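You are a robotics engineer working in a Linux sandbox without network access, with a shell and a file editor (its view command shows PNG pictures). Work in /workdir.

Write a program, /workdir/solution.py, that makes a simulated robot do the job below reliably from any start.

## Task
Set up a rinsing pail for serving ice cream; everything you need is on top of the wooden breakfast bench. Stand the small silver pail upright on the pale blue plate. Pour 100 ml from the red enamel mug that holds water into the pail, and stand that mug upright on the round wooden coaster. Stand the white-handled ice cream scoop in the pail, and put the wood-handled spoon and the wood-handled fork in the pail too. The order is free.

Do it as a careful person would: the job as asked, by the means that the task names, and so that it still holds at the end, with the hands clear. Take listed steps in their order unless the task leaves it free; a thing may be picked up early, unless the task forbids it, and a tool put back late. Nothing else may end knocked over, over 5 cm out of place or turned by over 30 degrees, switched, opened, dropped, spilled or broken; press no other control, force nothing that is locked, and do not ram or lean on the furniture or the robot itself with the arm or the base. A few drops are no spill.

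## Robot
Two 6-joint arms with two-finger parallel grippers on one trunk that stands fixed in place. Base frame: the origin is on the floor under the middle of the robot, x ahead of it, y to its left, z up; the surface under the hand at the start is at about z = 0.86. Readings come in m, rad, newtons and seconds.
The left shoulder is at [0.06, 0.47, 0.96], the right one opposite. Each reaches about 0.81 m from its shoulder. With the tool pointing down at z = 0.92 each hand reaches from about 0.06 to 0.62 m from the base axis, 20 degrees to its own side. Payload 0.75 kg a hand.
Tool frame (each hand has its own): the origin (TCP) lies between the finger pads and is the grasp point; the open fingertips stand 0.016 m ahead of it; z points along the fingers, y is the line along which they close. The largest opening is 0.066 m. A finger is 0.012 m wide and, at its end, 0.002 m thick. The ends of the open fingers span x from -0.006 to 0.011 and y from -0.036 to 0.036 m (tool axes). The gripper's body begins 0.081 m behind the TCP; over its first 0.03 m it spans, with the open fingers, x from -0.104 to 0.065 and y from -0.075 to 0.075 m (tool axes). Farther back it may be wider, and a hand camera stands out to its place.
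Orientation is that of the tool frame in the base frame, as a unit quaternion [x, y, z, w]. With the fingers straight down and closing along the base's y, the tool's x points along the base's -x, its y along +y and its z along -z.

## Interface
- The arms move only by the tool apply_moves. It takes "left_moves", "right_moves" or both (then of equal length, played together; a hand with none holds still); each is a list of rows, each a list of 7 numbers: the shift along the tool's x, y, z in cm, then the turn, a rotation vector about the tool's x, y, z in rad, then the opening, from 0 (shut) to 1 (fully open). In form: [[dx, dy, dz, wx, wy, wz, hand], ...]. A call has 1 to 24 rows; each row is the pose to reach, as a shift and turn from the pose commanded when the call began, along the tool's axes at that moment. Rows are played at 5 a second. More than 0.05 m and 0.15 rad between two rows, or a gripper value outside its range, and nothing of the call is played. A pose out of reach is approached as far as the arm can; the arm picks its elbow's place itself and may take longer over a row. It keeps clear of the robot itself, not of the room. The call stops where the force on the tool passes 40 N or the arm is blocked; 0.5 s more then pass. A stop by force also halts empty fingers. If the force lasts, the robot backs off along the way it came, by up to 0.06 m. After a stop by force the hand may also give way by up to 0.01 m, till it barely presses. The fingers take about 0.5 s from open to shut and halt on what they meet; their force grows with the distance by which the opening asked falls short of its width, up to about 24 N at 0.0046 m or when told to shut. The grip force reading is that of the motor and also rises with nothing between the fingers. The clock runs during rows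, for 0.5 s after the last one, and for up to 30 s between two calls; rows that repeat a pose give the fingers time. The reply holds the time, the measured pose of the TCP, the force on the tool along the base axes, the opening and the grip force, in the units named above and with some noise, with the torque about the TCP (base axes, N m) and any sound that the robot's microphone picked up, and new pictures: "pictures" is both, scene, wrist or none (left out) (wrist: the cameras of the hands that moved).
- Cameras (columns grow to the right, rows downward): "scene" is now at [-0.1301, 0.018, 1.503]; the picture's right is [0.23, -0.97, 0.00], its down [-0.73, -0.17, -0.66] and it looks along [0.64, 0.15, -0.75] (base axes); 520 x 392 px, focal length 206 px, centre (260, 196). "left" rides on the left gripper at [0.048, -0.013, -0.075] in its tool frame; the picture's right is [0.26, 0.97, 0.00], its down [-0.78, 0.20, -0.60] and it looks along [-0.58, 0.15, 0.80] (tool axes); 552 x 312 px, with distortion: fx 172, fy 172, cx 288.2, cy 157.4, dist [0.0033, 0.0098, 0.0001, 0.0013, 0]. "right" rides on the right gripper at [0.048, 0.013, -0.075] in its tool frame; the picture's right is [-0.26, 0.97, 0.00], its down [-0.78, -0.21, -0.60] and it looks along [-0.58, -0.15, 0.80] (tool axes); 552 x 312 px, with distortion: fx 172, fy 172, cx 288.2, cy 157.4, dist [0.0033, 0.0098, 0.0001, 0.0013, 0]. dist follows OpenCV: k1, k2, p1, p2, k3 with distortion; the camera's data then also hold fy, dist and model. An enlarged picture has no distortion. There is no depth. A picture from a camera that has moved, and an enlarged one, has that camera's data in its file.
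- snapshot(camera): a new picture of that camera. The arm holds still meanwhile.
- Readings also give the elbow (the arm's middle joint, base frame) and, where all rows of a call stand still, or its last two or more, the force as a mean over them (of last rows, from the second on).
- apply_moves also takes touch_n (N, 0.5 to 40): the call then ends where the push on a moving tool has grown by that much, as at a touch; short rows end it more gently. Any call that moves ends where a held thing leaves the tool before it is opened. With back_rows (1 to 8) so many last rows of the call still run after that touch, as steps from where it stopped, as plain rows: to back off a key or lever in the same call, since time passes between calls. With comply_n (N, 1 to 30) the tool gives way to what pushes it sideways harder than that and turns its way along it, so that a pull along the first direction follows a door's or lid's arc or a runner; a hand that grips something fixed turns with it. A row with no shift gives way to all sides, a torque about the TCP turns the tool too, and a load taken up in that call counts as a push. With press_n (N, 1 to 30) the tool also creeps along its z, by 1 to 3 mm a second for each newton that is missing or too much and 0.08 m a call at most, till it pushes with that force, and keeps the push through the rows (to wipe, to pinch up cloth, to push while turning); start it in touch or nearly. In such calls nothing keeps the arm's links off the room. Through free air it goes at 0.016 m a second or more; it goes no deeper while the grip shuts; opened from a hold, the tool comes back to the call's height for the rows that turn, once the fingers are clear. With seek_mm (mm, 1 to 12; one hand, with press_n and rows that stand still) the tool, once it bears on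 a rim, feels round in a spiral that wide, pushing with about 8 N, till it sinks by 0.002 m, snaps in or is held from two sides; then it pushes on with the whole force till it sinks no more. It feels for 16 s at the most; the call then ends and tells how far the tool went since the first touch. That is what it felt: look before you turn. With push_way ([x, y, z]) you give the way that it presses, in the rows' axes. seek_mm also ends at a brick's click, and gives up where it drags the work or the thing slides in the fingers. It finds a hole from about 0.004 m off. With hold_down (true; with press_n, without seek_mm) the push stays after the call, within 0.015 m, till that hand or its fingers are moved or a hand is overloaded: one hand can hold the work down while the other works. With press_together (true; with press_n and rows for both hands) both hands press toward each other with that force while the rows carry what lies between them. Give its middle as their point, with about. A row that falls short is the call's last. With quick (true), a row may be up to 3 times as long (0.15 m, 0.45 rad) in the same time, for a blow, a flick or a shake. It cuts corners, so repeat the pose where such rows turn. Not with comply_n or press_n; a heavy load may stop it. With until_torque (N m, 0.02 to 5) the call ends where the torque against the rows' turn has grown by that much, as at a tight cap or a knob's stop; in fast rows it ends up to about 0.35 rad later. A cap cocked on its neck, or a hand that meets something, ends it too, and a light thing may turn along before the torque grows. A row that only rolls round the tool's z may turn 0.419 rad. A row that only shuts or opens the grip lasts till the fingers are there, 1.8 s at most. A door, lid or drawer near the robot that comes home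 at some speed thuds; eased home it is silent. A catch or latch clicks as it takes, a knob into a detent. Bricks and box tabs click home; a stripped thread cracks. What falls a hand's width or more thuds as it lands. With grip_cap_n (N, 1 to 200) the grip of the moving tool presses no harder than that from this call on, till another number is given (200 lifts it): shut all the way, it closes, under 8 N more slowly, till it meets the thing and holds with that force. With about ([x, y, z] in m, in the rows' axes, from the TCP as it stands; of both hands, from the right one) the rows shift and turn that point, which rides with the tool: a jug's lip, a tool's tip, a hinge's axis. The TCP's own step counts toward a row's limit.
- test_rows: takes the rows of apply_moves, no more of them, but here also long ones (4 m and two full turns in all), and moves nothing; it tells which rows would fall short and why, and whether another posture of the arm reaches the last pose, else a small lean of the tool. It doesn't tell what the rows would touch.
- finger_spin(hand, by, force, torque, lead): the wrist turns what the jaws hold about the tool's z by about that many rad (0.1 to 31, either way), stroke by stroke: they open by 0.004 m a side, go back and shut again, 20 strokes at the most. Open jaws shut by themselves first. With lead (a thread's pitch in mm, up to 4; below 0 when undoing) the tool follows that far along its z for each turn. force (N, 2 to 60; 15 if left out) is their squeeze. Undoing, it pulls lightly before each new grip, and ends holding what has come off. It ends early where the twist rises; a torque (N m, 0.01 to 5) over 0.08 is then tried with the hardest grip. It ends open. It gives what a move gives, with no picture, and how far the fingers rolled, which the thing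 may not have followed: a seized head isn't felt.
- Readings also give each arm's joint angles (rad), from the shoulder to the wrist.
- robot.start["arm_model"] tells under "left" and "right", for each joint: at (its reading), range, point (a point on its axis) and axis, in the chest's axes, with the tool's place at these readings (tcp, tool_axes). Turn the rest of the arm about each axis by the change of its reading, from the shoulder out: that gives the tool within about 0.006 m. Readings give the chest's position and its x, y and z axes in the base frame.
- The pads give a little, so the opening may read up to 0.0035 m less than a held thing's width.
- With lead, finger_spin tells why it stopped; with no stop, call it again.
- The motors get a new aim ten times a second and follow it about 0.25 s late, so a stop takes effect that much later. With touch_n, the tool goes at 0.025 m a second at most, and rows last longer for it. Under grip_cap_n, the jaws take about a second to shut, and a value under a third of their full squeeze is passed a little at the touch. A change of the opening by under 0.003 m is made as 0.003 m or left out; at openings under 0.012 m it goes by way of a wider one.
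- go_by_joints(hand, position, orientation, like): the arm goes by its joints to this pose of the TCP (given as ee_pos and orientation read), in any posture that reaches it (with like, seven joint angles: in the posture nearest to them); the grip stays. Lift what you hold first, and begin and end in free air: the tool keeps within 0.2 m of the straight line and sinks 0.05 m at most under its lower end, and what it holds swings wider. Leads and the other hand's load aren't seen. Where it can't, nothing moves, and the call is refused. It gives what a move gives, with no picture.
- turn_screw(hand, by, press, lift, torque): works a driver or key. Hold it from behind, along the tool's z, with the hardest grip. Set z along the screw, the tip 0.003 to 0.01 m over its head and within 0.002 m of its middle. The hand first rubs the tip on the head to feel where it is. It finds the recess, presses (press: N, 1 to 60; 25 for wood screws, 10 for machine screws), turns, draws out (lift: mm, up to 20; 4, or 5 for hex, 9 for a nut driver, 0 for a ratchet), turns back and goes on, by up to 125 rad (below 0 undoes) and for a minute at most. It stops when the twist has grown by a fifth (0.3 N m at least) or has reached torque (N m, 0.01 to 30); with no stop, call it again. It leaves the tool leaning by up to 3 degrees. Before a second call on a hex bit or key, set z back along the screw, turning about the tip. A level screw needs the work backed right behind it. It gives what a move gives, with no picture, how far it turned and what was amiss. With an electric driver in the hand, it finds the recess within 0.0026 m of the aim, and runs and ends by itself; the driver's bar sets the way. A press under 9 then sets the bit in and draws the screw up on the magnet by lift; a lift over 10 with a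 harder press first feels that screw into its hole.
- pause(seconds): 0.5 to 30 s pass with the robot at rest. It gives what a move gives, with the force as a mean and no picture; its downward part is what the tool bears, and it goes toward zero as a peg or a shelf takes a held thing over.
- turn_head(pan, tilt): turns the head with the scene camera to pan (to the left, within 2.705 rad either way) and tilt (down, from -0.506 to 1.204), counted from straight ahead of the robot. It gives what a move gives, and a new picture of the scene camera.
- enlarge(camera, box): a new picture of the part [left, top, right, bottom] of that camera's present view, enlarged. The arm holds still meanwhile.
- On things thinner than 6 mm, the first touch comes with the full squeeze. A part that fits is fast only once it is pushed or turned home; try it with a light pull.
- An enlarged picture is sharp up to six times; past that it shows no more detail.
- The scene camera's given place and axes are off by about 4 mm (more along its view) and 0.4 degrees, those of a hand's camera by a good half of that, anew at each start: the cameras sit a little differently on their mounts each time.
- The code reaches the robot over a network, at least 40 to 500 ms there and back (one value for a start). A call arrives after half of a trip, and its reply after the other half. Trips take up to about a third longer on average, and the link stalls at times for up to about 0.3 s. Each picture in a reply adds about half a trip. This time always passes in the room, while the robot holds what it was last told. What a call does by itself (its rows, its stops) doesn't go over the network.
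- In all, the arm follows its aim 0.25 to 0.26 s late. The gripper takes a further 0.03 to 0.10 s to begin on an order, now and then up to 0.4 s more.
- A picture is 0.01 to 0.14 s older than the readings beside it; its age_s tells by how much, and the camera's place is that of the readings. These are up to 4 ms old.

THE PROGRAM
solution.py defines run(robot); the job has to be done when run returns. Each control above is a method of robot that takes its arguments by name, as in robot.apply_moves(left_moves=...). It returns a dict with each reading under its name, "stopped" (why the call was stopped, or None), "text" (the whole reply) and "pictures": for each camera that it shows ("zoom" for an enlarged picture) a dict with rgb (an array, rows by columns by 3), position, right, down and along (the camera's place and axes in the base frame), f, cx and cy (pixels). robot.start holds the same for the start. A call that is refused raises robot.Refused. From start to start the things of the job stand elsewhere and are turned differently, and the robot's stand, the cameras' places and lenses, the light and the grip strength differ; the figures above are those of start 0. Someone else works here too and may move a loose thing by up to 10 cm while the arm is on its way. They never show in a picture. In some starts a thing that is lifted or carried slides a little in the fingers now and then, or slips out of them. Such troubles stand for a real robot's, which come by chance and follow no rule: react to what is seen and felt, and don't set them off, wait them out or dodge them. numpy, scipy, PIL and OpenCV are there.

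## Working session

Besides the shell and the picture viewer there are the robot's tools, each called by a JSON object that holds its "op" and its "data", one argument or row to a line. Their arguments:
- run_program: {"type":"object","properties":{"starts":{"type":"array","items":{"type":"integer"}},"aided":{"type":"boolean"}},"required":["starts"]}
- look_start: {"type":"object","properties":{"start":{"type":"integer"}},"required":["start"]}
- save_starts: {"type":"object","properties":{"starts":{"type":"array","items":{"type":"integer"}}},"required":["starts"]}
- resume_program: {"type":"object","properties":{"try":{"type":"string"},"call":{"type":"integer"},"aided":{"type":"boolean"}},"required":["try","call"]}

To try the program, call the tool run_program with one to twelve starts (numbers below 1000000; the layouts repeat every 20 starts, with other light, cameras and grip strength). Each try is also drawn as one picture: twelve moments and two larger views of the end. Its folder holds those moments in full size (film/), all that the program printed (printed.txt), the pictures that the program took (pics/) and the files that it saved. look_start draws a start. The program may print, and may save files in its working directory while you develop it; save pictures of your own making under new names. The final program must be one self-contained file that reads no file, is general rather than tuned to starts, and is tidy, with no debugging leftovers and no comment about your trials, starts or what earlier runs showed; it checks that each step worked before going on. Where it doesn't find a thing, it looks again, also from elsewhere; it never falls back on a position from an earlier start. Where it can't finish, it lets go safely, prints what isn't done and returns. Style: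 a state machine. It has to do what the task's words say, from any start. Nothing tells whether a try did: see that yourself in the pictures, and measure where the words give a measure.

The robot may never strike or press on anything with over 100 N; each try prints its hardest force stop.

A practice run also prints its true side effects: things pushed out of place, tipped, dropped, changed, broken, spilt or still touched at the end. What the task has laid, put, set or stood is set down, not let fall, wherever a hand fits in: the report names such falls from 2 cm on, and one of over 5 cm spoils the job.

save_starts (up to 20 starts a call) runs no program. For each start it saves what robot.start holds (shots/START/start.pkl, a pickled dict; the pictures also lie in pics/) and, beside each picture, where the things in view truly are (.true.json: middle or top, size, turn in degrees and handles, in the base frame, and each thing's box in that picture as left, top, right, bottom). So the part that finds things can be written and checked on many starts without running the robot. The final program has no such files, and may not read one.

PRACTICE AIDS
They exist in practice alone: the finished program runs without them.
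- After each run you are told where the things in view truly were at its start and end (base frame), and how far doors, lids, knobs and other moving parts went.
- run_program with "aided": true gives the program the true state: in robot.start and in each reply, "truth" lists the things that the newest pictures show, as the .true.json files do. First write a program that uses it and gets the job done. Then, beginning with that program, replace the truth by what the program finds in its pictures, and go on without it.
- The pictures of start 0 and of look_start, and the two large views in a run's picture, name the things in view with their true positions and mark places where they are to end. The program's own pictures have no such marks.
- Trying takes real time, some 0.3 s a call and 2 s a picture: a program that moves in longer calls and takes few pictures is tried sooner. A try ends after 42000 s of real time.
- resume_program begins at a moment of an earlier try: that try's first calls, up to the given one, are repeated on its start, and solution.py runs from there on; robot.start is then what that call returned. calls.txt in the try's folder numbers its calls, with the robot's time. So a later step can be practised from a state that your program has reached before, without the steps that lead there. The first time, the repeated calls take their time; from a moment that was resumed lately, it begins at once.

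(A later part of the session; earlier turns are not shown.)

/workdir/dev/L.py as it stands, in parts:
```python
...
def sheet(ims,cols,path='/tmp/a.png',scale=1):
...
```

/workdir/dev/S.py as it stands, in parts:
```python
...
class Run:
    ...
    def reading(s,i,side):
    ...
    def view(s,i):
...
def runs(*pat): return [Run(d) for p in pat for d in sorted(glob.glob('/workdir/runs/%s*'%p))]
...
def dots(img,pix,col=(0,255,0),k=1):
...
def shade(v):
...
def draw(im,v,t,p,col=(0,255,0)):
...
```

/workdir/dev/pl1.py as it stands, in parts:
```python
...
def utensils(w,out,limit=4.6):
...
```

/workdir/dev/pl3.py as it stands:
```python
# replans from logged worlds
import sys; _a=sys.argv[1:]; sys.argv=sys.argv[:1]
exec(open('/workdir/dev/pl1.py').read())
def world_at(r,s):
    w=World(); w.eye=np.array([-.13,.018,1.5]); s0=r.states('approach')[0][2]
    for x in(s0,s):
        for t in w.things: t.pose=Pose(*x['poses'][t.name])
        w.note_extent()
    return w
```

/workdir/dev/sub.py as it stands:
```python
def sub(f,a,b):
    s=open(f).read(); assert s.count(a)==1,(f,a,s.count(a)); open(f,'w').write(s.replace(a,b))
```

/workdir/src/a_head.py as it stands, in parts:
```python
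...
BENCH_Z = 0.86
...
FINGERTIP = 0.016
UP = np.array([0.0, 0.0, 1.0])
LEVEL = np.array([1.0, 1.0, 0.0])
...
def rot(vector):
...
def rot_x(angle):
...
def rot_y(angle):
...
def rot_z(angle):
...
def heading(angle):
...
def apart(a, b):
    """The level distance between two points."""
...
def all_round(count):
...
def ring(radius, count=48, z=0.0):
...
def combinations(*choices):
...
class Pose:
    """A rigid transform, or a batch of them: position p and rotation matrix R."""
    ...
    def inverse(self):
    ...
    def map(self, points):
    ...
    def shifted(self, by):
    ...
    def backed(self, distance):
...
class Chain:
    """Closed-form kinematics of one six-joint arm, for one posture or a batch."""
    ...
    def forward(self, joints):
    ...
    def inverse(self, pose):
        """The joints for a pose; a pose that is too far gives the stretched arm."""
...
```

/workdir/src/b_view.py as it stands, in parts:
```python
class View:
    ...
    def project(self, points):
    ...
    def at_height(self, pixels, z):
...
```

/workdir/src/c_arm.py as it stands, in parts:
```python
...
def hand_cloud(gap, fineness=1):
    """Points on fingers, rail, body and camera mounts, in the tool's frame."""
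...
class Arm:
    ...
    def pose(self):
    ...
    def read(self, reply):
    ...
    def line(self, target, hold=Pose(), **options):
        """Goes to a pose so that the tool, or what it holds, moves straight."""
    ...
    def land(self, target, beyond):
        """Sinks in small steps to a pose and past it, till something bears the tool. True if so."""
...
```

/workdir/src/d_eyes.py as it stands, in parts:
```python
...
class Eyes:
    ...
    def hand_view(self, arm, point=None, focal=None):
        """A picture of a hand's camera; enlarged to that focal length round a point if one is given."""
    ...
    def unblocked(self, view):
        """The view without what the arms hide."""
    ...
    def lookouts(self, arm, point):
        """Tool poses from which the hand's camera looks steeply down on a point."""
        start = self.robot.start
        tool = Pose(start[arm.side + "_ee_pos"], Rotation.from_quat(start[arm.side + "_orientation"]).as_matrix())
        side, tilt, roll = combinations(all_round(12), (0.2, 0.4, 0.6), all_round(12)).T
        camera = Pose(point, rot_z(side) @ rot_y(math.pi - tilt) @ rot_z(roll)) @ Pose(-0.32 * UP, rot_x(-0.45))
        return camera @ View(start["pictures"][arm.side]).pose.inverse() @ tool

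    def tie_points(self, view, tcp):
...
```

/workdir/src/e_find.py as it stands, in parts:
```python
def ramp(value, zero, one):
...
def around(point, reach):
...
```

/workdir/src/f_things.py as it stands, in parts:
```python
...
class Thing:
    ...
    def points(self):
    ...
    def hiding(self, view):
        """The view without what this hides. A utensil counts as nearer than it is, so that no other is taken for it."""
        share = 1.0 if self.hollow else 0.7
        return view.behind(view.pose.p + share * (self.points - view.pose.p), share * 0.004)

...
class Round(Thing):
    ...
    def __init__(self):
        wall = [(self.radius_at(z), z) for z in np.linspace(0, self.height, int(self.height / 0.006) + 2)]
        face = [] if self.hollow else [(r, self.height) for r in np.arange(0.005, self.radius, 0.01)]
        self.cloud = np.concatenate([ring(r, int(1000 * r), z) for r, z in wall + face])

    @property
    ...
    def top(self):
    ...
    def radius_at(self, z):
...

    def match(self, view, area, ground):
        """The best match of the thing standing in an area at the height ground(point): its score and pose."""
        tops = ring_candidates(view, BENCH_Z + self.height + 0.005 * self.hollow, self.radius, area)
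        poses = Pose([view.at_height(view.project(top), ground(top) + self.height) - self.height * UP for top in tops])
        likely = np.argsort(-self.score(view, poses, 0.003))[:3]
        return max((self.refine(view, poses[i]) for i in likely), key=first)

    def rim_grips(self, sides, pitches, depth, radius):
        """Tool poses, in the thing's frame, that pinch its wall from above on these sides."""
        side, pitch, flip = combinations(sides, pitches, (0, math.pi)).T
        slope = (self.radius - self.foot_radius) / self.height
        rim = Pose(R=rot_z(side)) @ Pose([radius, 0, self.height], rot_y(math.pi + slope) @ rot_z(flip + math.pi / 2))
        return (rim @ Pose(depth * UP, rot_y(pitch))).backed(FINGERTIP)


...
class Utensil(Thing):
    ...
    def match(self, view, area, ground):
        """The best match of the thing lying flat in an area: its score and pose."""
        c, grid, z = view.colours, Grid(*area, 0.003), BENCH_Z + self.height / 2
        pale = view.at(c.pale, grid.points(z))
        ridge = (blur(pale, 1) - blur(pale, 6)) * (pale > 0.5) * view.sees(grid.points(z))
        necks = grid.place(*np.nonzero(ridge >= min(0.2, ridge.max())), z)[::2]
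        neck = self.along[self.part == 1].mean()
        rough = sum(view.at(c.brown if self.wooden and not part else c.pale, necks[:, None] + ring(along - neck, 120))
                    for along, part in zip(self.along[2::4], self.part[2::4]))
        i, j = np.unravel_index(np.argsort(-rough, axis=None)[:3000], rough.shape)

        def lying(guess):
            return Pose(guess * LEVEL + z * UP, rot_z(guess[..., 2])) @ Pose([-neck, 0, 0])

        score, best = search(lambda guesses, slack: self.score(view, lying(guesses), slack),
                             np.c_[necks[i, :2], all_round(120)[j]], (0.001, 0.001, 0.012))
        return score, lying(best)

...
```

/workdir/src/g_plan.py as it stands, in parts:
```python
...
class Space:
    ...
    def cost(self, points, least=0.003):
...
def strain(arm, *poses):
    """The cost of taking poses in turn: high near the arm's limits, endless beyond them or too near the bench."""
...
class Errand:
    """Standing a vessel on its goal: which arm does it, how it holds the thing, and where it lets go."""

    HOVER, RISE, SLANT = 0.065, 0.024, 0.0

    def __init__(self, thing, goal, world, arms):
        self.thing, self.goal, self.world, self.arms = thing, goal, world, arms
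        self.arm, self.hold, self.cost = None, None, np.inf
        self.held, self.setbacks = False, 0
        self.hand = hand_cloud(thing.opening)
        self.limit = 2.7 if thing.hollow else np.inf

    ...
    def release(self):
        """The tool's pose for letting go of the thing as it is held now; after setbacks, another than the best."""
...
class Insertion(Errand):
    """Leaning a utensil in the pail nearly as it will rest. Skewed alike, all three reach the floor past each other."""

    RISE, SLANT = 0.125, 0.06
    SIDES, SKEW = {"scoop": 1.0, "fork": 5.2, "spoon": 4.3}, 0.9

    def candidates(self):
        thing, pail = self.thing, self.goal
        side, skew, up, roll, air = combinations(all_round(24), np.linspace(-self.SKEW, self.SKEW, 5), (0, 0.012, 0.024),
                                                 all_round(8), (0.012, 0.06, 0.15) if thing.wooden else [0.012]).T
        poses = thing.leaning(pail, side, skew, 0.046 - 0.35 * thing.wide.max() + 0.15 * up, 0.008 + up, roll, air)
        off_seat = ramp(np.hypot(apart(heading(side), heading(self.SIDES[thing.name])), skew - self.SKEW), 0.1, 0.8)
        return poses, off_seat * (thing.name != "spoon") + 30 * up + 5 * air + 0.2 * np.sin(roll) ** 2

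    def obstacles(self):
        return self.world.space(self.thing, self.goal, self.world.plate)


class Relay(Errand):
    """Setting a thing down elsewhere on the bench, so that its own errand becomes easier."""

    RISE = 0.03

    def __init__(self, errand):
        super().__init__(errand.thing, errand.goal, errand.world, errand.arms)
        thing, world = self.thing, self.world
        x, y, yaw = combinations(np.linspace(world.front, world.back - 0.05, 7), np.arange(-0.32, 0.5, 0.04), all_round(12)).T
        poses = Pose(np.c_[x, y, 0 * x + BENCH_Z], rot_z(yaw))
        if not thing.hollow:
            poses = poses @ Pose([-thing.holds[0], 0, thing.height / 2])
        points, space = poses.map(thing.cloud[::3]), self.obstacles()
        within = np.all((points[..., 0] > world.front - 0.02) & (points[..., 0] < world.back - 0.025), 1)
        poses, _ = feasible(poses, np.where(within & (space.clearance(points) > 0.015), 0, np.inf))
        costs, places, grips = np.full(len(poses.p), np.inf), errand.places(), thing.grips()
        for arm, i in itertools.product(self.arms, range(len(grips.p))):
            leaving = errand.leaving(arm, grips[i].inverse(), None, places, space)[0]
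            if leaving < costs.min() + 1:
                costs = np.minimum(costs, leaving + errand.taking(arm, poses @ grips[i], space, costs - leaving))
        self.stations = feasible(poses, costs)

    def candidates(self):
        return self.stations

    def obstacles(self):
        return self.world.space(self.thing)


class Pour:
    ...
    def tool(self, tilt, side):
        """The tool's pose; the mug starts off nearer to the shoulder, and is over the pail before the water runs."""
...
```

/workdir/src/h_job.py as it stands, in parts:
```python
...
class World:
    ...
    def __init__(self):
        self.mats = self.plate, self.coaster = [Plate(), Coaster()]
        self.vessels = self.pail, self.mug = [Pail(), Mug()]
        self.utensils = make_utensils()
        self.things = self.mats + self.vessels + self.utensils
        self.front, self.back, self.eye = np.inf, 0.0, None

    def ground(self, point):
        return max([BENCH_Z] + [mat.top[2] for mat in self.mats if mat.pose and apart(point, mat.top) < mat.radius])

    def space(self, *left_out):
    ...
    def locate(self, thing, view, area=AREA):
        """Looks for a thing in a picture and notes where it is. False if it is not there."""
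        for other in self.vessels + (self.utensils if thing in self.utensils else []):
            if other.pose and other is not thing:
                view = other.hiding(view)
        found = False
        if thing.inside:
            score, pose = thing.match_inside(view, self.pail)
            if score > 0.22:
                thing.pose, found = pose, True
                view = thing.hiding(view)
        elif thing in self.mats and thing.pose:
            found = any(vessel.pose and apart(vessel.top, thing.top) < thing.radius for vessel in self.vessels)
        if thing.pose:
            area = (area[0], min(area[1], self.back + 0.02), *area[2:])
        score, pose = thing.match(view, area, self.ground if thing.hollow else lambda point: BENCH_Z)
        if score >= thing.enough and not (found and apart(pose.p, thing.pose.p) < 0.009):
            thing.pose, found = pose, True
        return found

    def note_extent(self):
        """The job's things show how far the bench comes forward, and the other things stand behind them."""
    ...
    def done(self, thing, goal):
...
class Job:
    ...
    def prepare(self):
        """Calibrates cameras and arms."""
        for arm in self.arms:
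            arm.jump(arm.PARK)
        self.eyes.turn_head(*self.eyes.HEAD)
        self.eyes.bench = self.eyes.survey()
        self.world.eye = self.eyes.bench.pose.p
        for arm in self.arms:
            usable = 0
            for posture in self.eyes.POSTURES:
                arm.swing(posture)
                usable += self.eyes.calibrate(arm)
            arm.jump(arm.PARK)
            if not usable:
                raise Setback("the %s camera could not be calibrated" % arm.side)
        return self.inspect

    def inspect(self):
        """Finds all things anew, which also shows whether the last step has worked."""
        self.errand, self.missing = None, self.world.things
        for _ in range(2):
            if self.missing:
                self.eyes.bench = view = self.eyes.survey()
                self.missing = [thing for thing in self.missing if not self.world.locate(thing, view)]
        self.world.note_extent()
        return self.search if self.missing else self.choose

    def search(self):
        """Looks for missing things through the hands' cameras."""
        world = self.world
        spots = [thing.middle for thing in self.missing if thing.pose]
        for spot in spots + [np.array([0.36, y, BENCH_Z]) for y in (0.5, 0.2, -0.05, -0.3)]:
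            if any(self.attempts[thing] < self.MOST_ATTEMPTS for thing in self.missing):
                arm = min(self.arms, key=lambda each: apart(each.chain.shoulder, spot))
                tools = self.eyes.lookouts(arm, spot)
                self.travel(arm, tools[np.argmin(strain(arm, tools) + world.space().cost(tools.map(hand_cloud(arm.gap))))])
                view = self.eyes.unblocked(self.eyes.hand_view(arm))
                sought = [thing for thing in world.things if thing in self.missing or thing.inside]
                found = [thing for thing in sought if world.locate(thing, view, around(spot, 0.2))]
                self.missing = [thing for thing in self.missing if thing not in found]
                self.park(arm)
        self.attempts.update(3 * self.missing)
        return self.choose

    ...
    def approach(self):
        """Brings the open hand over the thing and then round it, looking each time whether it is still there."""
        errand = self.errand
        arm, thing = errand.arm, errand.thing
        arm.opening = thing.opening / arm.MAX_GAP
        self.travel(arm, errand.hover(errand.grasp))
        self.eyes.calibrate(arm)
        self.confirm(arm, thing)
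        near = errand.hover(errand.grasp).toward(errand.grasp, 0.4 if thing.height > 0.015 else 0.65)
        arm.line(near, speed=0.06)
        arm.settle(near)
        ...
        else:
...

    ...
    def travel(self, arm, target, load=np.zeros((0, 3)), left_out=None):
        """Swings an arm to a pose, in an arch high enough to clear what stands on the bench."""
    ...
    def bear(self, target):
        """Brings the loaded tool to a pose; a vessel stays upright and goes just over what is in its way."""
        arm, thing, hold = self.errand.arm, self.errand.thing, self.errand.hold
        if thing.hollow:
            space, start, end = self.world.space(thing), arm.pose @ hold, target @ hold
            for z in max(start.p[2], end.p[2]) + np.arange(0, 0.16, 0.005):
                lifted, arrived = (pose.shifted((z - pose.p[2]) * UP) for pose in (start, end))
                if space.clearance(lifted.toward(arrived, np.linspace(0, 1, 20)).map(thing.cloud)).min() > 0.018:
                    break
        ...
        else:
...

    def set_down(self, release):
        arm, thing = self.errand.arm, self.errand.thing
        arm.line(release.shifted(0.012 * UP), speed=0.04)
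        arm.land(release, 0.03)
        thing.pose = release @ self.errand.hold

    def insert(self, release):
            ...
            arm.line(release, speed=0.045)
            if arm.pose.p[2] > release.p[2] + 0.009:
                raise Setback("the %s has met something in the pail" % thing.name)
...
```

```bash
cd /workdir && cat > /tmp/t.py <<'E'
exec(open('/workdir/dev/pl3.py').read())
ims=[]
for r in runs('025_start28','025_start76'):
    S=r.states()
    for k,(i,n,s) in enumerate(S):
        if n=='insert' and s['thing']=='spoon':
            w=world_at(r,s); c=i+1; tool=r.tcp(c,'right'); hold=Pose(*s['hold']); sp=w.utensils[2]
            H=tool.map(hand_cloud(.014,2)); L=(tool@hold).map(sp.cloud)
            print(r.name,c,tool.p,'z',tool.R[:,2].round(2),'x',tool.R[:,0].round(2),r.reading(c,'right').round(2),r.log[c][2]['right_elbow'])
            for t in (w.pail,w.utensils[0],w.utensils[1]):
                d,j=cKDTree(t.points).query(H); d2,_=cKDTree(t.points).query(L)
                print('   ',t.name,'hand %.0f'%(1000*d.min()),hand_cloud(.014,2)[d.argmin()].round(3),'load %.0f'%(1000*d2.min()),sp.cloud[d2.argmin()].round(3))
            if len(ims)<2 or r.name.endswith('76') and len(ims)<4:
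                v=r.view(i); im=v.rgb.copy(); ims.append(cv2.resize(im,None,fx=1.6,fy=1.6,interpolation=cv2.INTER_CUBIC))
                dots(im,v.project(H[::3]),(255,0,0)); dots(im,v.project(L[::3]))
                ims.append(cv2.resize(im,None,fx=1.6,fy=1.6,interpolation=cv2.INTER_CUBIC))
sheet(ims,2)
E
python3 /tmp/t.py
```

```text
025_start28 223 [0.4292 0.1517 1.0465] z [0.22 0.93 0.3 ] x [-0.21  0.35 -0.91] [ 0.92  0.88  1.09  2.64  0.8  -2.35] [0.2239, -0.256, 1.1052]
    pail hand 24 [ 0.07  -0.018 -0.068] load 9 [ 0.159 -0.017  0.   ]
    scoop hand 90 [ 0.07  -0.035 -0.068] load 36 [0.147 0.02  0.   ]
    fork hand 9 [ 0.04   0.009 -0.068] load 21 [0.151 0.02  0.   ]
025_start28 230 [0.4306 0.1518 1.046 ] z [0.23 0.93 0.3 ] x [-0.22  0.35 -0.91] [ 0.92  0.88  1.09  2.64  0.8  -2.35] [0.2241, -0.2562, 1.1039]
    pail hand 24 [ 0.07  -0.018 -0.068] load 11 [ 0.155 -0.019  0.   ]
    scoop hand 89 [ 0.07  -0.035 -0.068] load 34 [0.147 0.02  0.   ]
    fork hand 8 [ 0.04   0.009 -0.068] load 20 [0.151 0.02  0.   ]
025_start28 236 [0.4314 0.1522 1.0458] z [0.22 0.93 0.3 ] x [-0.22  0.35 -0.91] [ 0.92  0.89  1.08  2.63  0.8  -2.34] [0.2239, -0.256, 1.103]
    pail hand 25 [ 0.07  -0.018 -0.068] load 11 [ 0.155 -0.019  0.   ]
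    scoop hand 89 [ 0.07  -0.035 -0.068] load 34 [0.147 0.02  0.   ]
    fork hand 8 [ 0.04   0.009 -0.068] load 19 [0.151 0.02  0.   ]
025_start28 243 [0.4311 0.1531 1.0466] z [0.22 0.93 0.3 ] x [-0.23  0.34 -0.91] [ 0.92  0.89  1.07  2.62  0.79 -2.32] [0.2248, -0.2559, 1.1031]
    pail hand 25 [ 0.07  -0.018 -0.068] load 9 [ 0.159 -0.017  0.   ]
    scoop hand 89 [ 0.07  -0.035 -0.068] load 36 [0.147 0.02  0.   ]
    fork hand 7 [ 0.04   0.009 -0.068] load 21 [0.151 0.02  0.   ]
025_start76 223 [0.3881 0.0934 1.0298] z [ 0.89  0.42 -0.19] x [-0.38  0.43 -0.82] [ 1.28  0.61  1.33 -1.67  0.8   2.53] [0.1239, -0.2599, 1.1731]
    pail hand 38 [ 0.013 -0.022 -0.007] load 17 [ 0.163 -0.014  0.   ]
    scoop hand 92 [0.006 0.009 0.016] load 11 [0.139 0.018 0.   ]
    fork hand 31 [ 0.008 -0.013  0.008] load 5 [ 0.143  0.014 -0.002]
025_start76 229 [0.3904 0.1153 1.0317] z [ 0.76  0.61 -0.23] x [-0.4   0.17 -0.9 ] [ 1.22  0.58  1.34 -1.73  0.52  2.33] [0.134, -0.2699, 1.1789]
    pail hand 38 [ 0.016 -0.028 -0.019] load 12 [ 0.159 -0.017  0.   ]
    scoop hand 77 [0.006 0.009 0.016] load 10 [0.139 0.018 0.   ]
    fork hand 36 [ 0.015 -0.026 -0.015] load 9 [ 0.135  0.01  -0.002]
```

View /tmp/a.png

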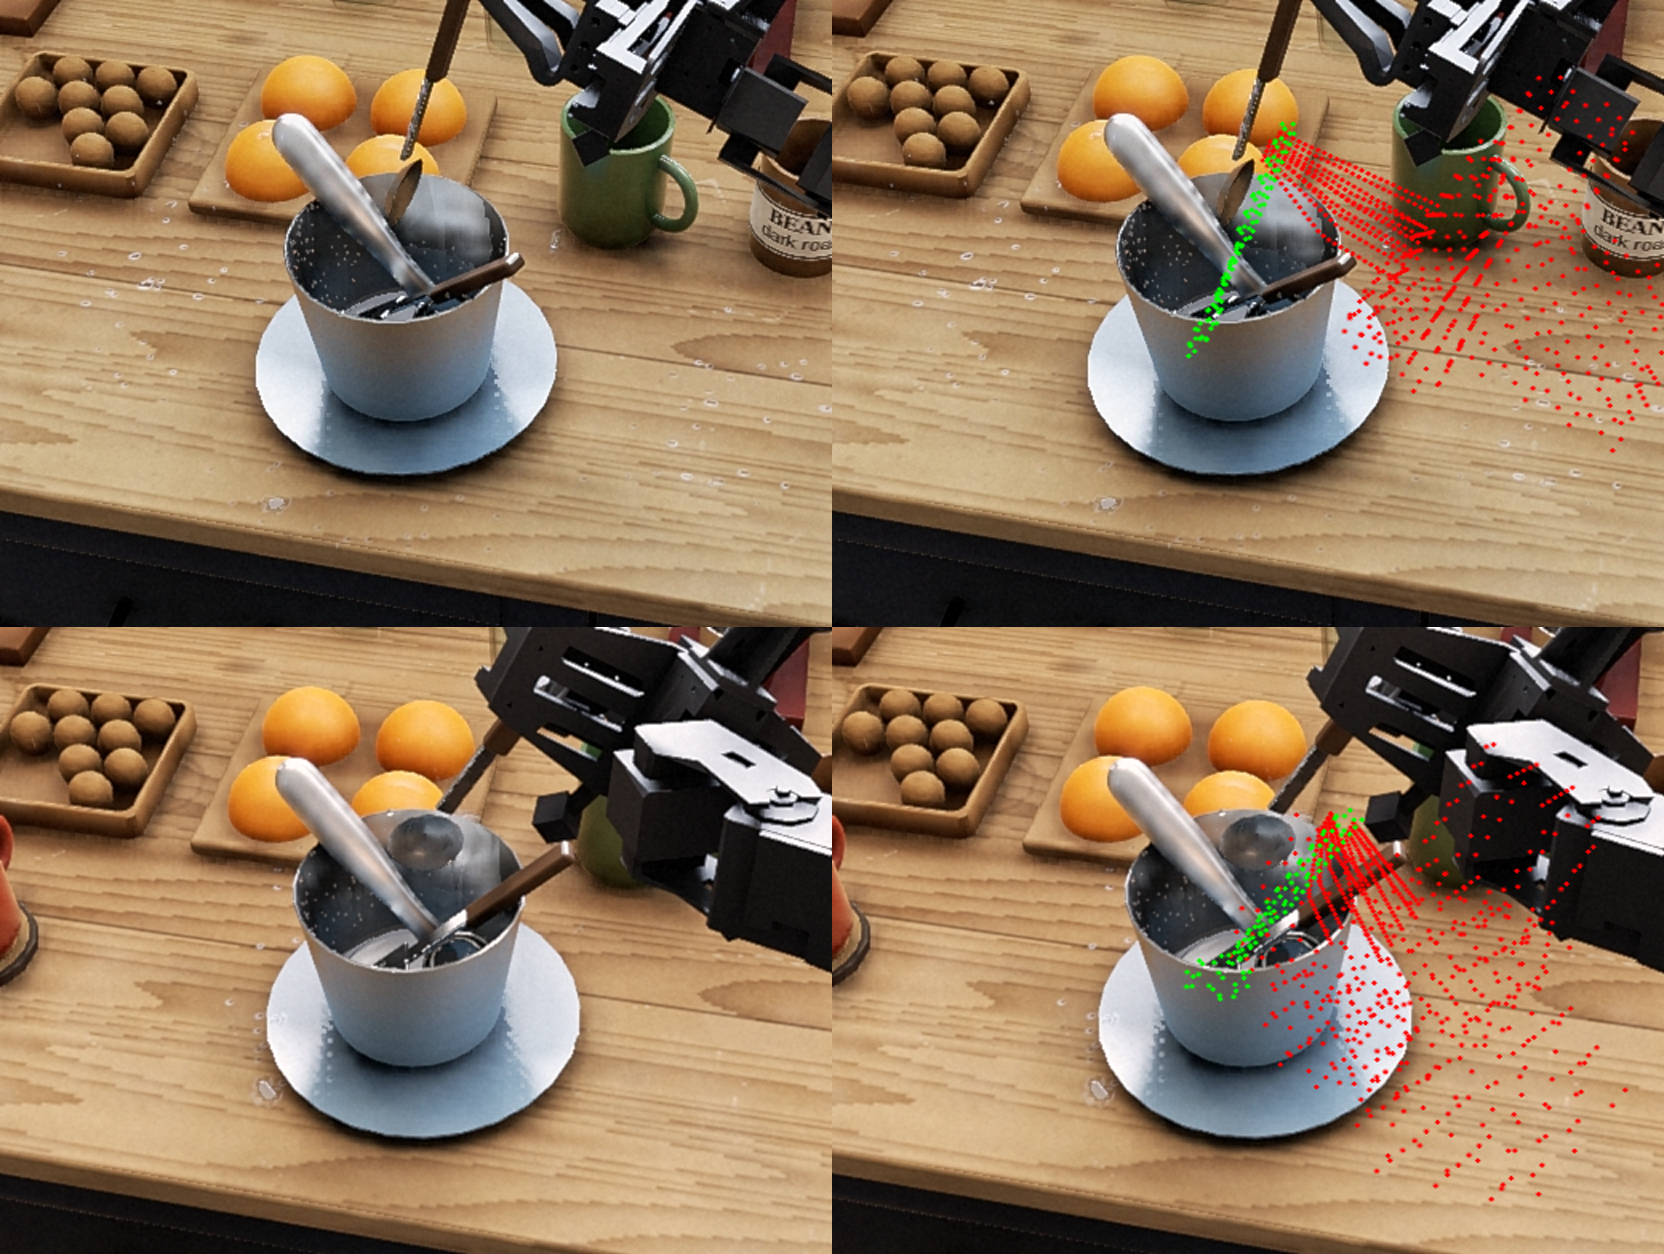

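```bash
cd /workdir && cat > dev/cmd.py <<'E'
# commanded poses of a run, rebuilt from the rows
def commands(r,side):
    ch=Chain(side); cmd=ch.forward(r.reading(0,side)); out={}
    for i,(n,k,d) in enumerate(r.log):
        if 'refused' in d: continue
        if n=='go_by_joints' and k['hand']==side: cmd=Pose(k['position'],Rotation.from_quat(k['orientation']).as_matrix())
        if n=='apply_moves' and side+'_moves' in k:
            rows=np.array(k[side+'_moves']); P=cmd@Pose(rows[:,:3]/100,rot(rows[:,3:6])); out[i]=ch.inverse(P); cmd=P[-1]
            if d['stopped']: cmd=ch.forward(r.reading(i,side))
    return out
E
cat > /tmp/t.py <<'E'
exec(open('/workdir/dev/S.py').read()); exec(open('/workdir/dev/cmd.py').read())
for r in runs('025'):
    S=r.states(); C={s:commands(r,s) for s in('left','right')}
    for k,(i,n,s) in enumerate(S):
        if n=='insert':
            a=s['arm']; c=i+1; Q=C[a][c]
            print(r.name,s['thing'][:4],c,'move',(1000*(r.reading(c,a)-r.reading(i,a))).round(),'cmd-meas',(1000*(Q[-1]-r.reading(c,a))).round(),'last',(1000*(Q[-1]-Q[-4])).round()[1:3],'dz %.0f'%(1000*(Chain(a).forward(r.reading(c,a)).p[2]-Chain(a).forward(Q[-1]).p[2])),r.log[c][2][a+'_force'],S[k+1][1])
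E
python3 /tmp/t.py
```

```text
025_start28 scoo 148 move [ 131.  365.  121. -110.  457.  281.] cmd-meas [ 4. -1.  3. -4. 10.  9.] last [60.  4.] dz -2 [3.6, -1.5, 6.9] let_go
025_start28 fork 184 move [  46.  162.  131. -204.  253.  255.] cmd-meas [  5. -12.   7.  -4.   9.   5.] last [29.  5.] dz -8 [1.8, 0.4, 5.2] let_go
025_start28 spoo 223 move [  35.  169.   84.  251.  195. -294.] cmd-meas [  9.  10. -12.   3.  -0. -15.] last [ 32. -19.] dz 1 [-12.4, -19.1, 9.0] recover
025_start28 spoo 230 move [  38.  166.   79.  264.  197. -303.] cmd-meas [  7.   7.  -5.  -4.   4. -11.] last [ 33. -14.] dz 3 [-12.2, -18.5, 9.7] recover
025_start28 spoo 236 move [  35.  169.   80.  257.  194. -304.] cmd-meas [ 10.   7.  -3.   4.   2. -20.] last [ 33. -14.] dz 3 [-11.5, -19.3, 9.2] recover
025_start28 spoo 243 move [  38.  171.   91.  241.  187. -304.] cmd-meas [ 7. -2. -3.  8. 10. -4.] last [ 32. -10.] dz -5 [-6.4, -12.0, 6.6] let_go
025_start31 scoo 179 move [ 105.  350.   89. -172.  363.  359.] cmd-meas [  4.  -2. -11.   1.   6.   4.] last [55. -8.] dz -6 [-6.1, 7.5, 4.7] let_go
025_start31 fork 215 move [  59.  235.   39. -114.  220.  225.] cmd-meas [  4. -10.  -8.  -8.   9.   9.] last [36. -6.] dz -12 [-7.2, -18.5, 4.5] let_go
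025_start31 spoo 254 move [  32.  188.   94. -192.   77.  345.] cmd-meas [  1.  -6.   1. -10.   5.   1.] last [32. -5.] dz -5 [1.1, 2.4, 5.7] let_go
025_start34 scoo 151 move [  94.   67.  327.  -80. -117.  403.] cmd-meas [  4.  -5.   3. -17.  -1.   9.] last [18. 31.] dz -4 [1.0, -3.1, 5.3] let_go
025_start34 fork 188 move [ -73.  300.   21.  158.  209. -330.] cmd-meas [ -2.  -4. -10.   7.   4.  -5.] last [45. -7.] dz -7 [-9.3, -10.6, 4.1] let_go
025_start34 spoo 237 move [ -25.  215.   70.  141.   73. -316.] cmd-meas [ -2.  -9. -11.  14.   4.  -5.] last [ 36. -14.] dz -12 [-11.6, -12.2, 2.6] let_go
025_start38 scoo 151 move [  75.  178.  227.  -99. -190.  385.] cmd-meas [  4.   0.   0. -12.  -2.   7.] last [33. 20.] dz -1 [-0.1, -0.9, 6.4] let_go
025_start38 fork 187 move [ 75. 238.  80. -90. 300. 182.] cmd-meas [ 3. -8. -8. -4.  3.  4.] last [37. -7.] dz -9 [-2.9, -8.2, 4.3] let_go
025_start38 spoo 225 move [ -21.  244.   39. -227.  183.  302.] cmd-meas [ -5.  -6. -12. -16.  10.  12.] last [ 40. -11.] dz -12 [-3.4, -15.3, 3.2] let_go
025_start52 scoo 148 move [  68.  137.  227. -117. -174.  338.] cmd-meas [ 3. -9. -1. -9. -1.  9.] last [25. 18.] dz -6 [-0.8, 1.8, 2.0] let_go
025_start52 fork 212 move [  61.  141.  201.  288.   -3. -447.] cmd-meas [  4. -11.  10.  15.   7.  -7.] last [25. 16.] dz -6 [1.0, -0.3, 5.5] let_go
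025_start52 spoo 248 move [  40.  145.  185. -220.   98.  391.] cmd-meas [  2.  -9.   5. -15.   7.   7.] last [26. 13.] dz -7 [2.3, 3.5, 4.7] let_go
025_start76 scoo 149 move [  83.  159.  229. -143. -180.  394.] cmd-meas [  1.  -6.   3. -11.  -4.   1.] last [29. 20.] dz -3 [0.8, -1.1, 5.7] let_go
025_start76 fork 184 move [  63.  146.  193.  388.    6. -509.] cmd-meas [ 8. -3. -3.  6. 11.  3.] last [27. 13.] dz -5 [2.5, 0.1, 4.4] let_go
025_start76 spoo 223 move [  41.  191.   87. -293.   37.  419.] cmd-meas [ 6. 10.  1. -2. -6.  8.] last [34. -5.] dz 7 [-3.5, -18.2, 8.9] recover
025_start76 spoo 229 move [  33.  129.  210. -583.  -11.  675.] cmd-meas [ 5.  0. -2. -7.  6.  2.] last [25. 15.] dz -2 [2.8, 2.5, 6.4] let_go
```

```bash
cd /workdir && cat dev/ev5.py; cat > /tmp/t.py <<'E'
exec(open('/workdir/dev/S.py').read())
r=runs('025_start34')[0]
for i,n,s in r.states():
    if n in('choose','search','finish'): print(i,n,s['missing'],{k:(v[0].round(3),v[1][:,0].round(2)) for k,v in s['poses'].items() if k=='scoop'})
E
python3 /tmp/t.py; python3 dev/ev5.py 025_start34
```

```text
# scores of all things in all surveys, as the job computes them
exec(open('/workdir/dev/S.py').read())
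import pickle
ims=[]
for r in runs(*sys.argv[1:]):
    for k,I in enumerate(r.surveys()):
        st=r.state_at(I[0])[2]; r.err=st['errors']; v=r.sv(k); w=World(); T=r.truth_at(I[-1]); out=[]
        for t in w.things:
            if t.name in st['poses']: t.pose=Pose(*st['poses'][t.name])
        if k>2 and st['thing']=='mug' and r.state_at(r.surveys()[k-1][0])[2]['thing']=='mug': continue
        for t in w.things:
            got={}
            for fn in('match','match_inside'):
                if hasattr(t,fn): setattr(t,fn,(lambda f,fn:lambda *a:got.setdefault(fn,f(*a)))(getattr(t,fn),fn))
            ok=w.locate(t,v); c=true_pose(t,T[t.name]).p if t.name=='mug' else np.array(T[t.name]['centre'])
            e=1000*apart(t.middle,c) if t.pose else -1
            out.append('%s%s %.2f%s/%d'%('' if ok else '!!',t.name[:3],got['match'][0],' in%.2f'%got['match_inside'][0] if 'match_inside' in got else '',e))
            if not ok or e>20: ims.append(text(np.ascontiguousarray(crop(v,c,110,2)),'%s %d %s'%(r.name,k,t.name)))
        print(r.name[9:],k,' '.join(out),flush=True)
if ims: sheet(ims[:12],4)
47 choose [] {'scoop': (array([0.298, 0.44 , 0.872]), array([-0.33, -0.94,  0.  ]))}
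85 choose [] {'scoop': (array([0.298, 0.44 , 0.872]), array([-0.33, -0.94,  0.  ]))}
132 choose [] {'scoop': (array([0.298, 0.44 , 0.872]), array([-0.33, -0.94,  0.  ]))}
161 choose [] {'scoop': (array([0.425, 0.118, 1.01 ]), array([-0.7 , -0.15, -0.7 ]))}
202 search ['fork'] {'scoop': (array([0.425, 0.118, 1.01 ]), array([-0.7 , -0.15, -0.7 ]))}
209 choose [] {'scoop': (array([0.431, 0.115, 1.013]), array([-0.74, -0.12, -0.66]))}
251 search ['fork'] {'scoop': (array([0.425, 0.118, 1.011]), array([-0.68, -0.15, -0.72]))}
258 choose [] {'scoop': (array([0.253, 0.149, 0.872]), array([ 0.06, -1.  ,  0.  ]))}
258 finish [] {'scoop': (array([0.253, 0.149, 0.872]), array([ 0.06, -1.  ,  0.  ]))}
34 0 pla 0.98/4 coa 0.53/4 pai 0.83/5 mug 0.90/6 sco 0.55/5 for 0.90/3 spo 0.80/4
34 1 pla 0.98/1 coa 0.54/2 pai 0.82/0 mug 0.91/1 sco 0.55/2 for 0.90/3 spo 0.80/3Traceback (most recent call last):
  File "/workdir/dev/ev5.py", line 15, in <module>
    ok=w.locate(t,v); c=true_pose(t,T[t.name]).p if t.name=='mug' else np.array(T[t.name]['centre'])
  File "/workdir/src/h_job.py", line 38, in locate
    score, pose = thing.match(view, area, self.ground if thing.hollow else lambda point: BENCH_Z)
                  ~~~~~~~~~~~^^^^^^^^^^^^^^^^^^^^^^^^^^^^^^^^^^^^^^^^^^^^^^^^^^^^^^^^^^^^^^^^^^^^
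  File "/workdir/dev/ev5.py", line 14, in <lambda>
    if hasattr(t,fn): setattr(t,fn,(lambda f,fn:lambda *a:got.setdefault(fn,f(*a)))(getattr(t,fn),fn))
                                                                            ~^^^^
  File "/workdir/src/f_things.py", line 65, in match
    tops = ring_candidates(view, BENCH_Z + self.height + 0.005 * self.hollow, self.radius, area)
  File "/workdir/src/e_find.py", line 31, in ring_candidates
    rgb, valid = grid.plan(view, z)
                 ~~~~~~~~~^^^^^^^^^
  File "/workdir/src/b_view.py", line 98, in plan
    return view.at(view.rgb, self.points(z)), view.sees(self.points(z))
           ~~~~~~~^^^^^^^^^^^^^^^^^^^^^^^^^^
  File "/workdir/src/b_view.py", line 44, in at
    return self.sample(image, self.project(points))
           ~~~~~~~~~~~^^^^^^^^^^^^^^^^^^^^^^^^^^^^^
  File "/workdir/src/b_view.py", line 38, in sample
    uv = np.clip(pixels, -1e4, 1e4).astype(np.float32).reshape(len(pixels), -1, 2)
ValueError: cannot reshape array of size 0 into shape (0,newaxis,2)
```

```bash
cd /workdir && sed -i 's/        if k>2 and st/        w.note_extent(); w.back=max(w.back,r.T["pail"]["centre"][0]+.083)\n        if k>2 and st/' dev/ev5.py && cat > /tmp/t.py <<'E'
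exec(open('/workdir/dev/pl3.py').read())
r=runs('025_start34')[0]; ims=[]
for i in r.pics():
    st=r.state_at(i)
    if r.log[i][0]=='snapshot' and st[2]['thing'] is None and i>100:
        w=world_at(r,st[2]); v=r.mview(i); im=shade(v)
        for t in w.utensils:
            got={}
            for fn in('match','match_inside'): setattr(t,fn,(lambda f,fn:lambda *a:got.setdefault(fn,f(*a)))(getattr(t,fn),fn))
            w.locate(t,v,around(w.pail.top,.2)); print(i,t.name,{k:round(float(x[0]),2) for k,x in got.items()})
            for k,x in got.items(): draw(im,v,t,x[1],(0,255,0) if k=='match_inside' else (255,0,0))
        ims+=[cv2.resize(x,None,fx=1.5,fy=1.5,interpolation=cv2.INTER_CUBIC) for x in(v.rgb,im)]
sheet(ims,2)
E
python3 /tmp/t.py
```

```text
206 scoop {'match_inside': 0.49, 'match': 0.25}
206 fork {'match_inside': 0.32, 'match': 0.26}
206 spoon {'match': 0.24}
255 scoop {'match_inside': 0.57, 'match': 0.39}
255 fork {'match_inside': 0.24, 'match': 0.26}
255 spoon {'match_inside': 0.22, 'match': 0.31}
```

View /tmp/a.png

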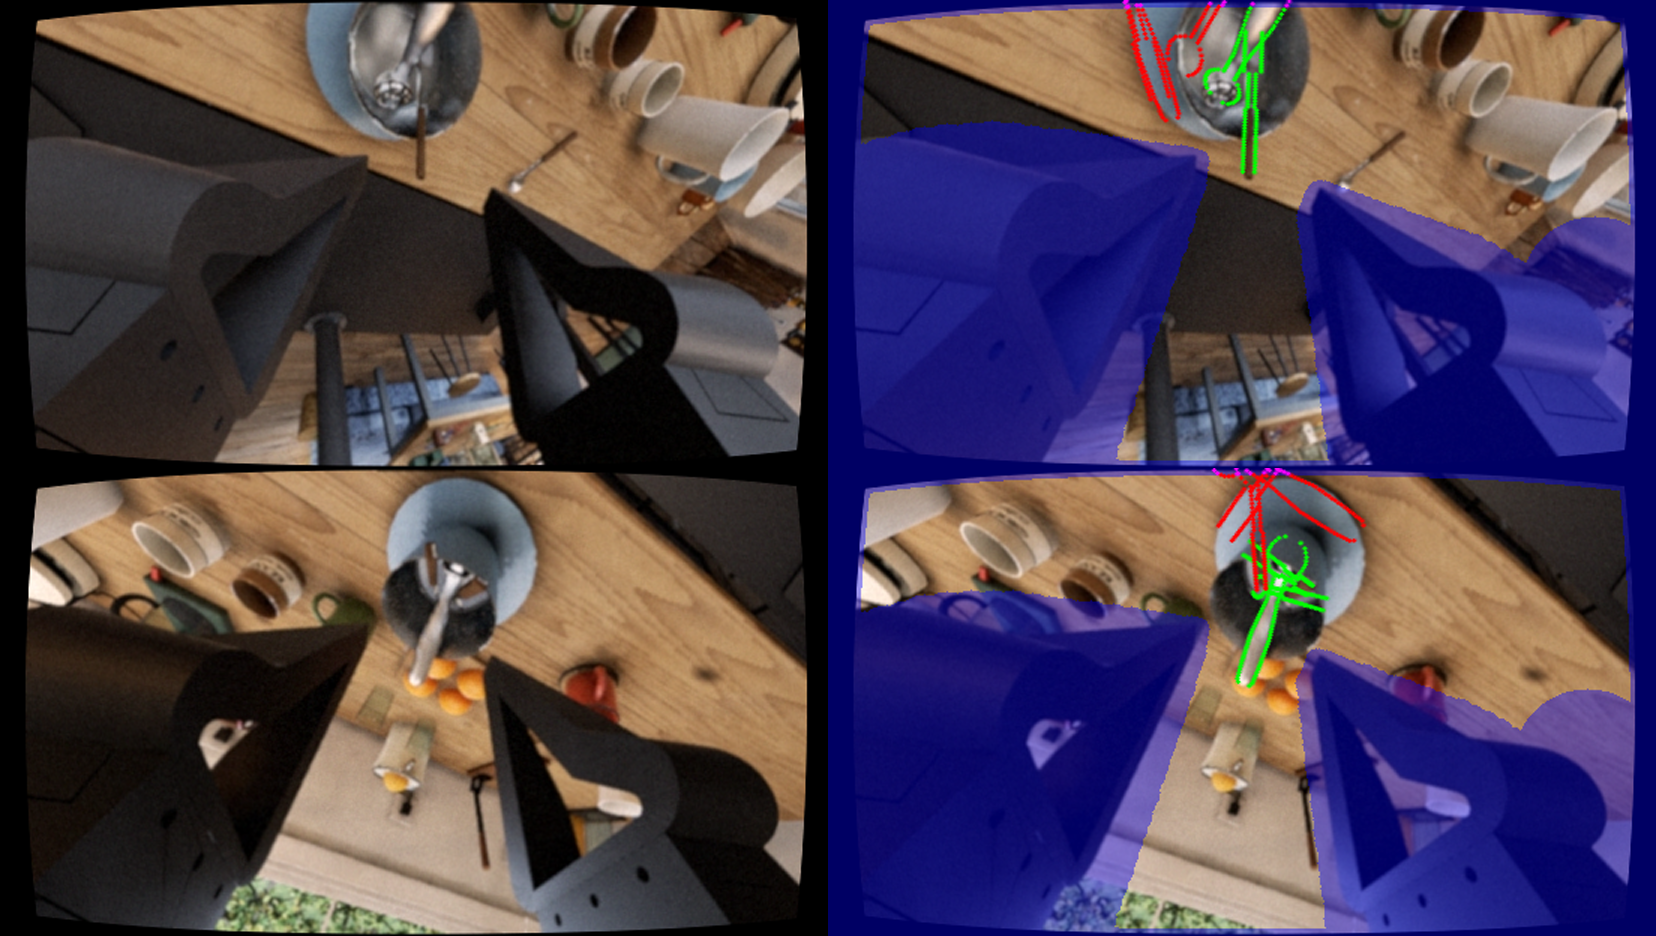

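```bash
cd /workdir
python3 - <<'E'
exec(open('dev/sub.py').read())
f='src/f_things.py'
sub(f,"""        wall = [(self.radius_at(z), z) for z in np.linspace(0, self.height, int(self.height / 0.006) + 2)]
        face = [] if self.hollow else [(r, self.height) for r in np.arange(0.005, self.radius, 0.01)]
        self.cloud = np.concatenate([ring(r, int(1000 * r), z) for r, z in wall + face])
""","""        levels = np.linspace(0, self.height, int(self.height / 0.006) + 2)
        self.cloud = np.concatenate([ring(self.radius_at(z), int(1000 * self.radius), z) for z in levels])
""")
sub(f,'''"""The view without what this hides. A utensil counts as nearer than it is, so that no other is taken for it."""''',
 '''"""The view without what this hides. A flat thing counts as nearer than it is, so that it hides its like."""''')
sub(f,"""        return (rim @ Pose(depth * UP, rot_y(pitch))).backed(FINGERTIP)
""","""        return rim @ Pose(0.4 * depth * UP, rot_y(pitch)) @ Pose(np.outer(0.6 * depth / np.cos(pitch) - FINGERTIP, UP))
""")
sub(f,'''        """The best match of the thing lying flat in an area: its score and pose."""''','''        """The best match of the thing lying in an area: its score and pose."""''')
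sub(f,"""            return Pose(guess * LEVEL + z * UP, rot_z(guess[..., 2])) @ Pose([-neck, 0, 0])
""","""            return self.resting(Pose(guess * LEVEL, rot_z(guess[..., 2])) @ Pose([-neck, 0, 0]), ground)
""")
sub(f,"""    def match(self, view, area, ground):
        \"\"\"The best match of the thing lying in""",'''    def resting(self, level, ground):
        """Level poses at height 0, raised onto the ground and tipped so that the thing's middle lies lowest."""
        slopes, middle = np.linspace(-0.15, 0.15, 11), np.array([self.length / 2, 0, 0])
        heights = (ground(level.map(self.spine))[..., None, :] + np.outer(slopes, self.along - middle[0])).max(-1)
        lift = np.multiply.outer(heights.min(-1) + self.height / 2, UP)
        return level @ Pose(middle + lift, rot_y(slopes[heights.argmin(-1)])) @ Pose(-middle)

    def match(self, view, area, ground):
        """The best match of the thing lying in''')
f='src/g_plan.py'
sub(f,"""        poses = Pose(np.c_[x, y, 0 * x + BENCH_Z], rot_z(yaw))
""","""        poses = Pose(np.c_[x, y, 0 * x + BENCH_Z], rot_z(yaw))
        poses = poses[world.ground(poses.p) == BENCH_Z]
""")
sub(f,"0.046 - 0.35 * thing.wide.max() + 0.15 * up","0.046 - 0.45 * thing.wide.max() + 0.1 * up")
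sub(f,"""SIDES, SKEW = {"scoop": 1.0, "fork": 5.2, "spoon": 4.3}, 0.9""","""SEATS, SKEW = {"scoop": 1.0, "fork": 5.2}, 0.9""")
sub(f,"""        off_seat = ramp(np.hypot(apart(heading(side), heading(self.SIDES[thing.name])), skew - self.SKEW), 0.1, 0.8)
        return poses, off_seat * (thing.name != "spoon") + 30 * up + 5 * air + 0.2 * np.sin(roll) ** 2
""","""        off_seat = np.hypot(apart(heading(side), heading(self.SEATS.get(thing.name, side))), skew - self.SKEW)
        return poses, ramp(off_seat, 0.1, 0.8) + 30 * up + 5 * air + 0.2 * np.sin(roll) ** 2
""")
sub(f,"HOVER, RISE, SLANT = 0.065, 0.024, 0.0","HOVER, RISE, SLANT = 0.065, 0.03, 0.0")
sub(f,"""    RISE = 0.03

    def __init__(self, errand):""","""    def __init__(self, errand):""")
f='src/h_job.py'
sub(f,"self.front, self.back, self.eye = np.inf, 0.0, None","self.front, self.back = np.inf, 0.0")
sub(f,"        self.world.eye = self.eyes.bench.pose.p\n","")
sub(f,"""    def ground(self, point):
        return max([BENCH_Z] + [mat.top[2] for mat in self.mats if mat.pose and apart(point, mat.top) < mat.radius])
""",'''    def ground(self, points):
        """The height of what bears a thing at these points."""
        mats = [mat.height * (apart(points, mat.top) < mat.radius) for mat in self.mats if mat.pose]
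        return sum(mats, np.full(points.shape[:-1], BENCH_Z))
''')
sub(f,"""        for other in self.vessels + (self.utensils if thing in self.utensils else []):""","""        for other in self.things if thing in self.utensils else self.vessels:""")
sub(f,"""        found = False
        if thing.inside:""","""        found, enough = False, thing.enough
        if thing.inside:""")
sub(f,"""                thing.pose, found = pose, True
                view = thing.hiding(view)""","""                thing.pose, found, enough = pose, True, max(enough, score + 0.1)
                view = thing.hiding(view)""")
sub(f,"""self.ground if thing.hollow else lambda point: BENCH_Z)
        if score >= thing.enough and""","""(lambda point: BENCH_Z) if thing in self.mats else self.ground)
        if score >= enough and""")
E
```

```text
(no output)
```

```bash
cd /workdir && python3 - <<'E'
exec(open('dev/sub.py').read())
f='src/g_plan.py'
sub(f,"""SEATS, SKEW = {"scoop": 1.0, "fork": 5.2}, 0.9""","""SEATS = {"scoop": (1.0, 0.9), "fork": (5.2, 0.9)}""")
sub(f,"""        side, skew, up, roll, air = combinations(all_round(24), np.linspace(-self.SKEW, self.SKEW, 5), (0, 0.012, 0.024),
""","""        side, skew, up, roll, air = combinations(all_round(24), np.linspace(-0.9, 0.9, 5), (0, 0.01, 0.02),
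""")
sub(f,"""        off_seat = np.hypot(apart(heading(side), heading(self.SEATS.get(thing.name, side))), skew - self.SKEW)
""","""        best_side, best_skew = self.SEATS.get(thing.name, (side, skew))
        off_seat = np.hypot(apart(heading(side), heading(best_side)), skew - best_skew)
""")
sub(f,"30 * up + 5 * air","40 * up + 5 * air")
f='src/h_job.py'
sub(f,"(lambda point: BENCH_Z) if thing in self.mats else self.ground)","self.ground)")
sub(f,"release.p[2] + 0.009:","release.p[2] + 0.009 + 0.005 * self.errand.setbacks:")
sub(f,"""                tools = self.eyes.lookouts(arm, spot)
                self.travel(arm, tools[np.argmin(strain(arm, tools) + world.space().cost(tools.map(hand_cloud(arm.gap))))])
                view = self.eyes.unblocked(self.eyes.hand_view(arm))
""","""                tools, tilts = self.eyes.lookouts(arm, spot)
                costs = 3 * tilts + strain(arm, tools) + world.space().cost(tools.map(hand_cloud(arm.MAX_GAP)))
                arm.opening = 1.0
                self.travel(arm, tools[costs.argmin()])
                view = self.eyes.unblocked(self.eyes.hand_view(arm, spot, 300))
""")
sub(f,"""        self.attempts.update(3 * self.missing)
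""","""        world.note_extent()
        self.attempts.update(3 * self.missing)
""")
sub(f,".min() > 0.018:",".min() > errand.RISE - 0.002:")
sub(f,"""        arm, thing, hold = self.errand.arm, self.errand.thing, self.errand.hold
        if thing.hollow:
            space,""","""        errand = self.errand
        arm, thing, hold = errand.arm, errand.thing, errand.hold
        if thing.hollow:
            space,""")
sub(f,"""        arm.line(release.shifted(0.012 * UP), speed=0.04)
        arm.land(release, 0.03)""","""        arm.line(release.shifted(0.015 * UP), speed=0.04)
        arm.land(release, 0.03)""")
f='src/f_things.py'
sub(f,"""        poses = Pose([view.at_height(view.project(top), ground(top) + self.height) - self.height * UP for top in tops])
""","""        if self.hollow:
            tops = view.at_height(view.project(tops), ground(tops)[:, None] + self.height)
        poses = Pose(tops - self.height * UP)
""")
f='src/d_eyes.py'
sub(f,'''"""Tool poses from which the hand's camera looks steeply down on a point."""''','''"""Tool poses from which the hand's camera looks down on a point past the fingers, and how aslant it looks."""''')
sub(f,"(0.2, 0.4, 0.6)","(0.1, 0.3, 0.5, 0.7)")
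sub(f,"Pose(-0.32 * UP, rot_x(-0.45))","Pose(-0.3 * UP, rot_x(-0.38))")
sub(f,""".pose.inverse() @ tool
""",""".pose.inverse() @ tool, tilt
""")
E
cat dev/inject.py; ls exp
```

```text
# usage: inject.py RUNPAT STATE K -> exp/inj.py (state at that note)
exec(open('/workdir/dev/S.py').read())
r=runs(sys.argv[1])[0]; i,name,d=r.states(sys.argv[2])[int(sys.argv[3])]
L=lambda x:[np.asarray(a).tolist() for a in x]
open('/workdir/exp/inj.py','w').write('''
def inject(job):
    e=job.eyes; e.errors=np.array(%r)
    for each in job.arms:
        each.offsets, _, mount = e.errors[e.PART[each.side]].reshape(3, 6); each.chain = Chain(each.side, mount)
    P=%r
    for t in job.world.things: t.pose=Pose(*P[t.name])
    th={t.name:t for t in job.world.things}; name=%r
    job.errand=Errand(th[name],th[{'pail':'plate','mug':'coaster'}.get(name,'pail')],job.world)
    job.errand.arm=arm=[a for a in job.arms if a.side==%r][0]; job.errand.hold=Pose(*%r)
    job.world.back=0.515; arm.opening=0.0; arm.loaded=th[name].hollow
    arm.jump(arm.solve(arm.pose.shifted(0.02*UP))); e.turn_head(*e.HEAD)
    job.robot.note('errors',e.errors.copy())
'''%(d['errors'].tolist(),{k:L(v) for k,v in d['poses'].items()},d['thing'],d['arm'],L(d['hold'])))
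print('resume at call',i)
aid.py
common.py
e1.py
e2.py
e3.py
e4.py
inj.py
p1.py
p2.py
setup.py
simple.py
```

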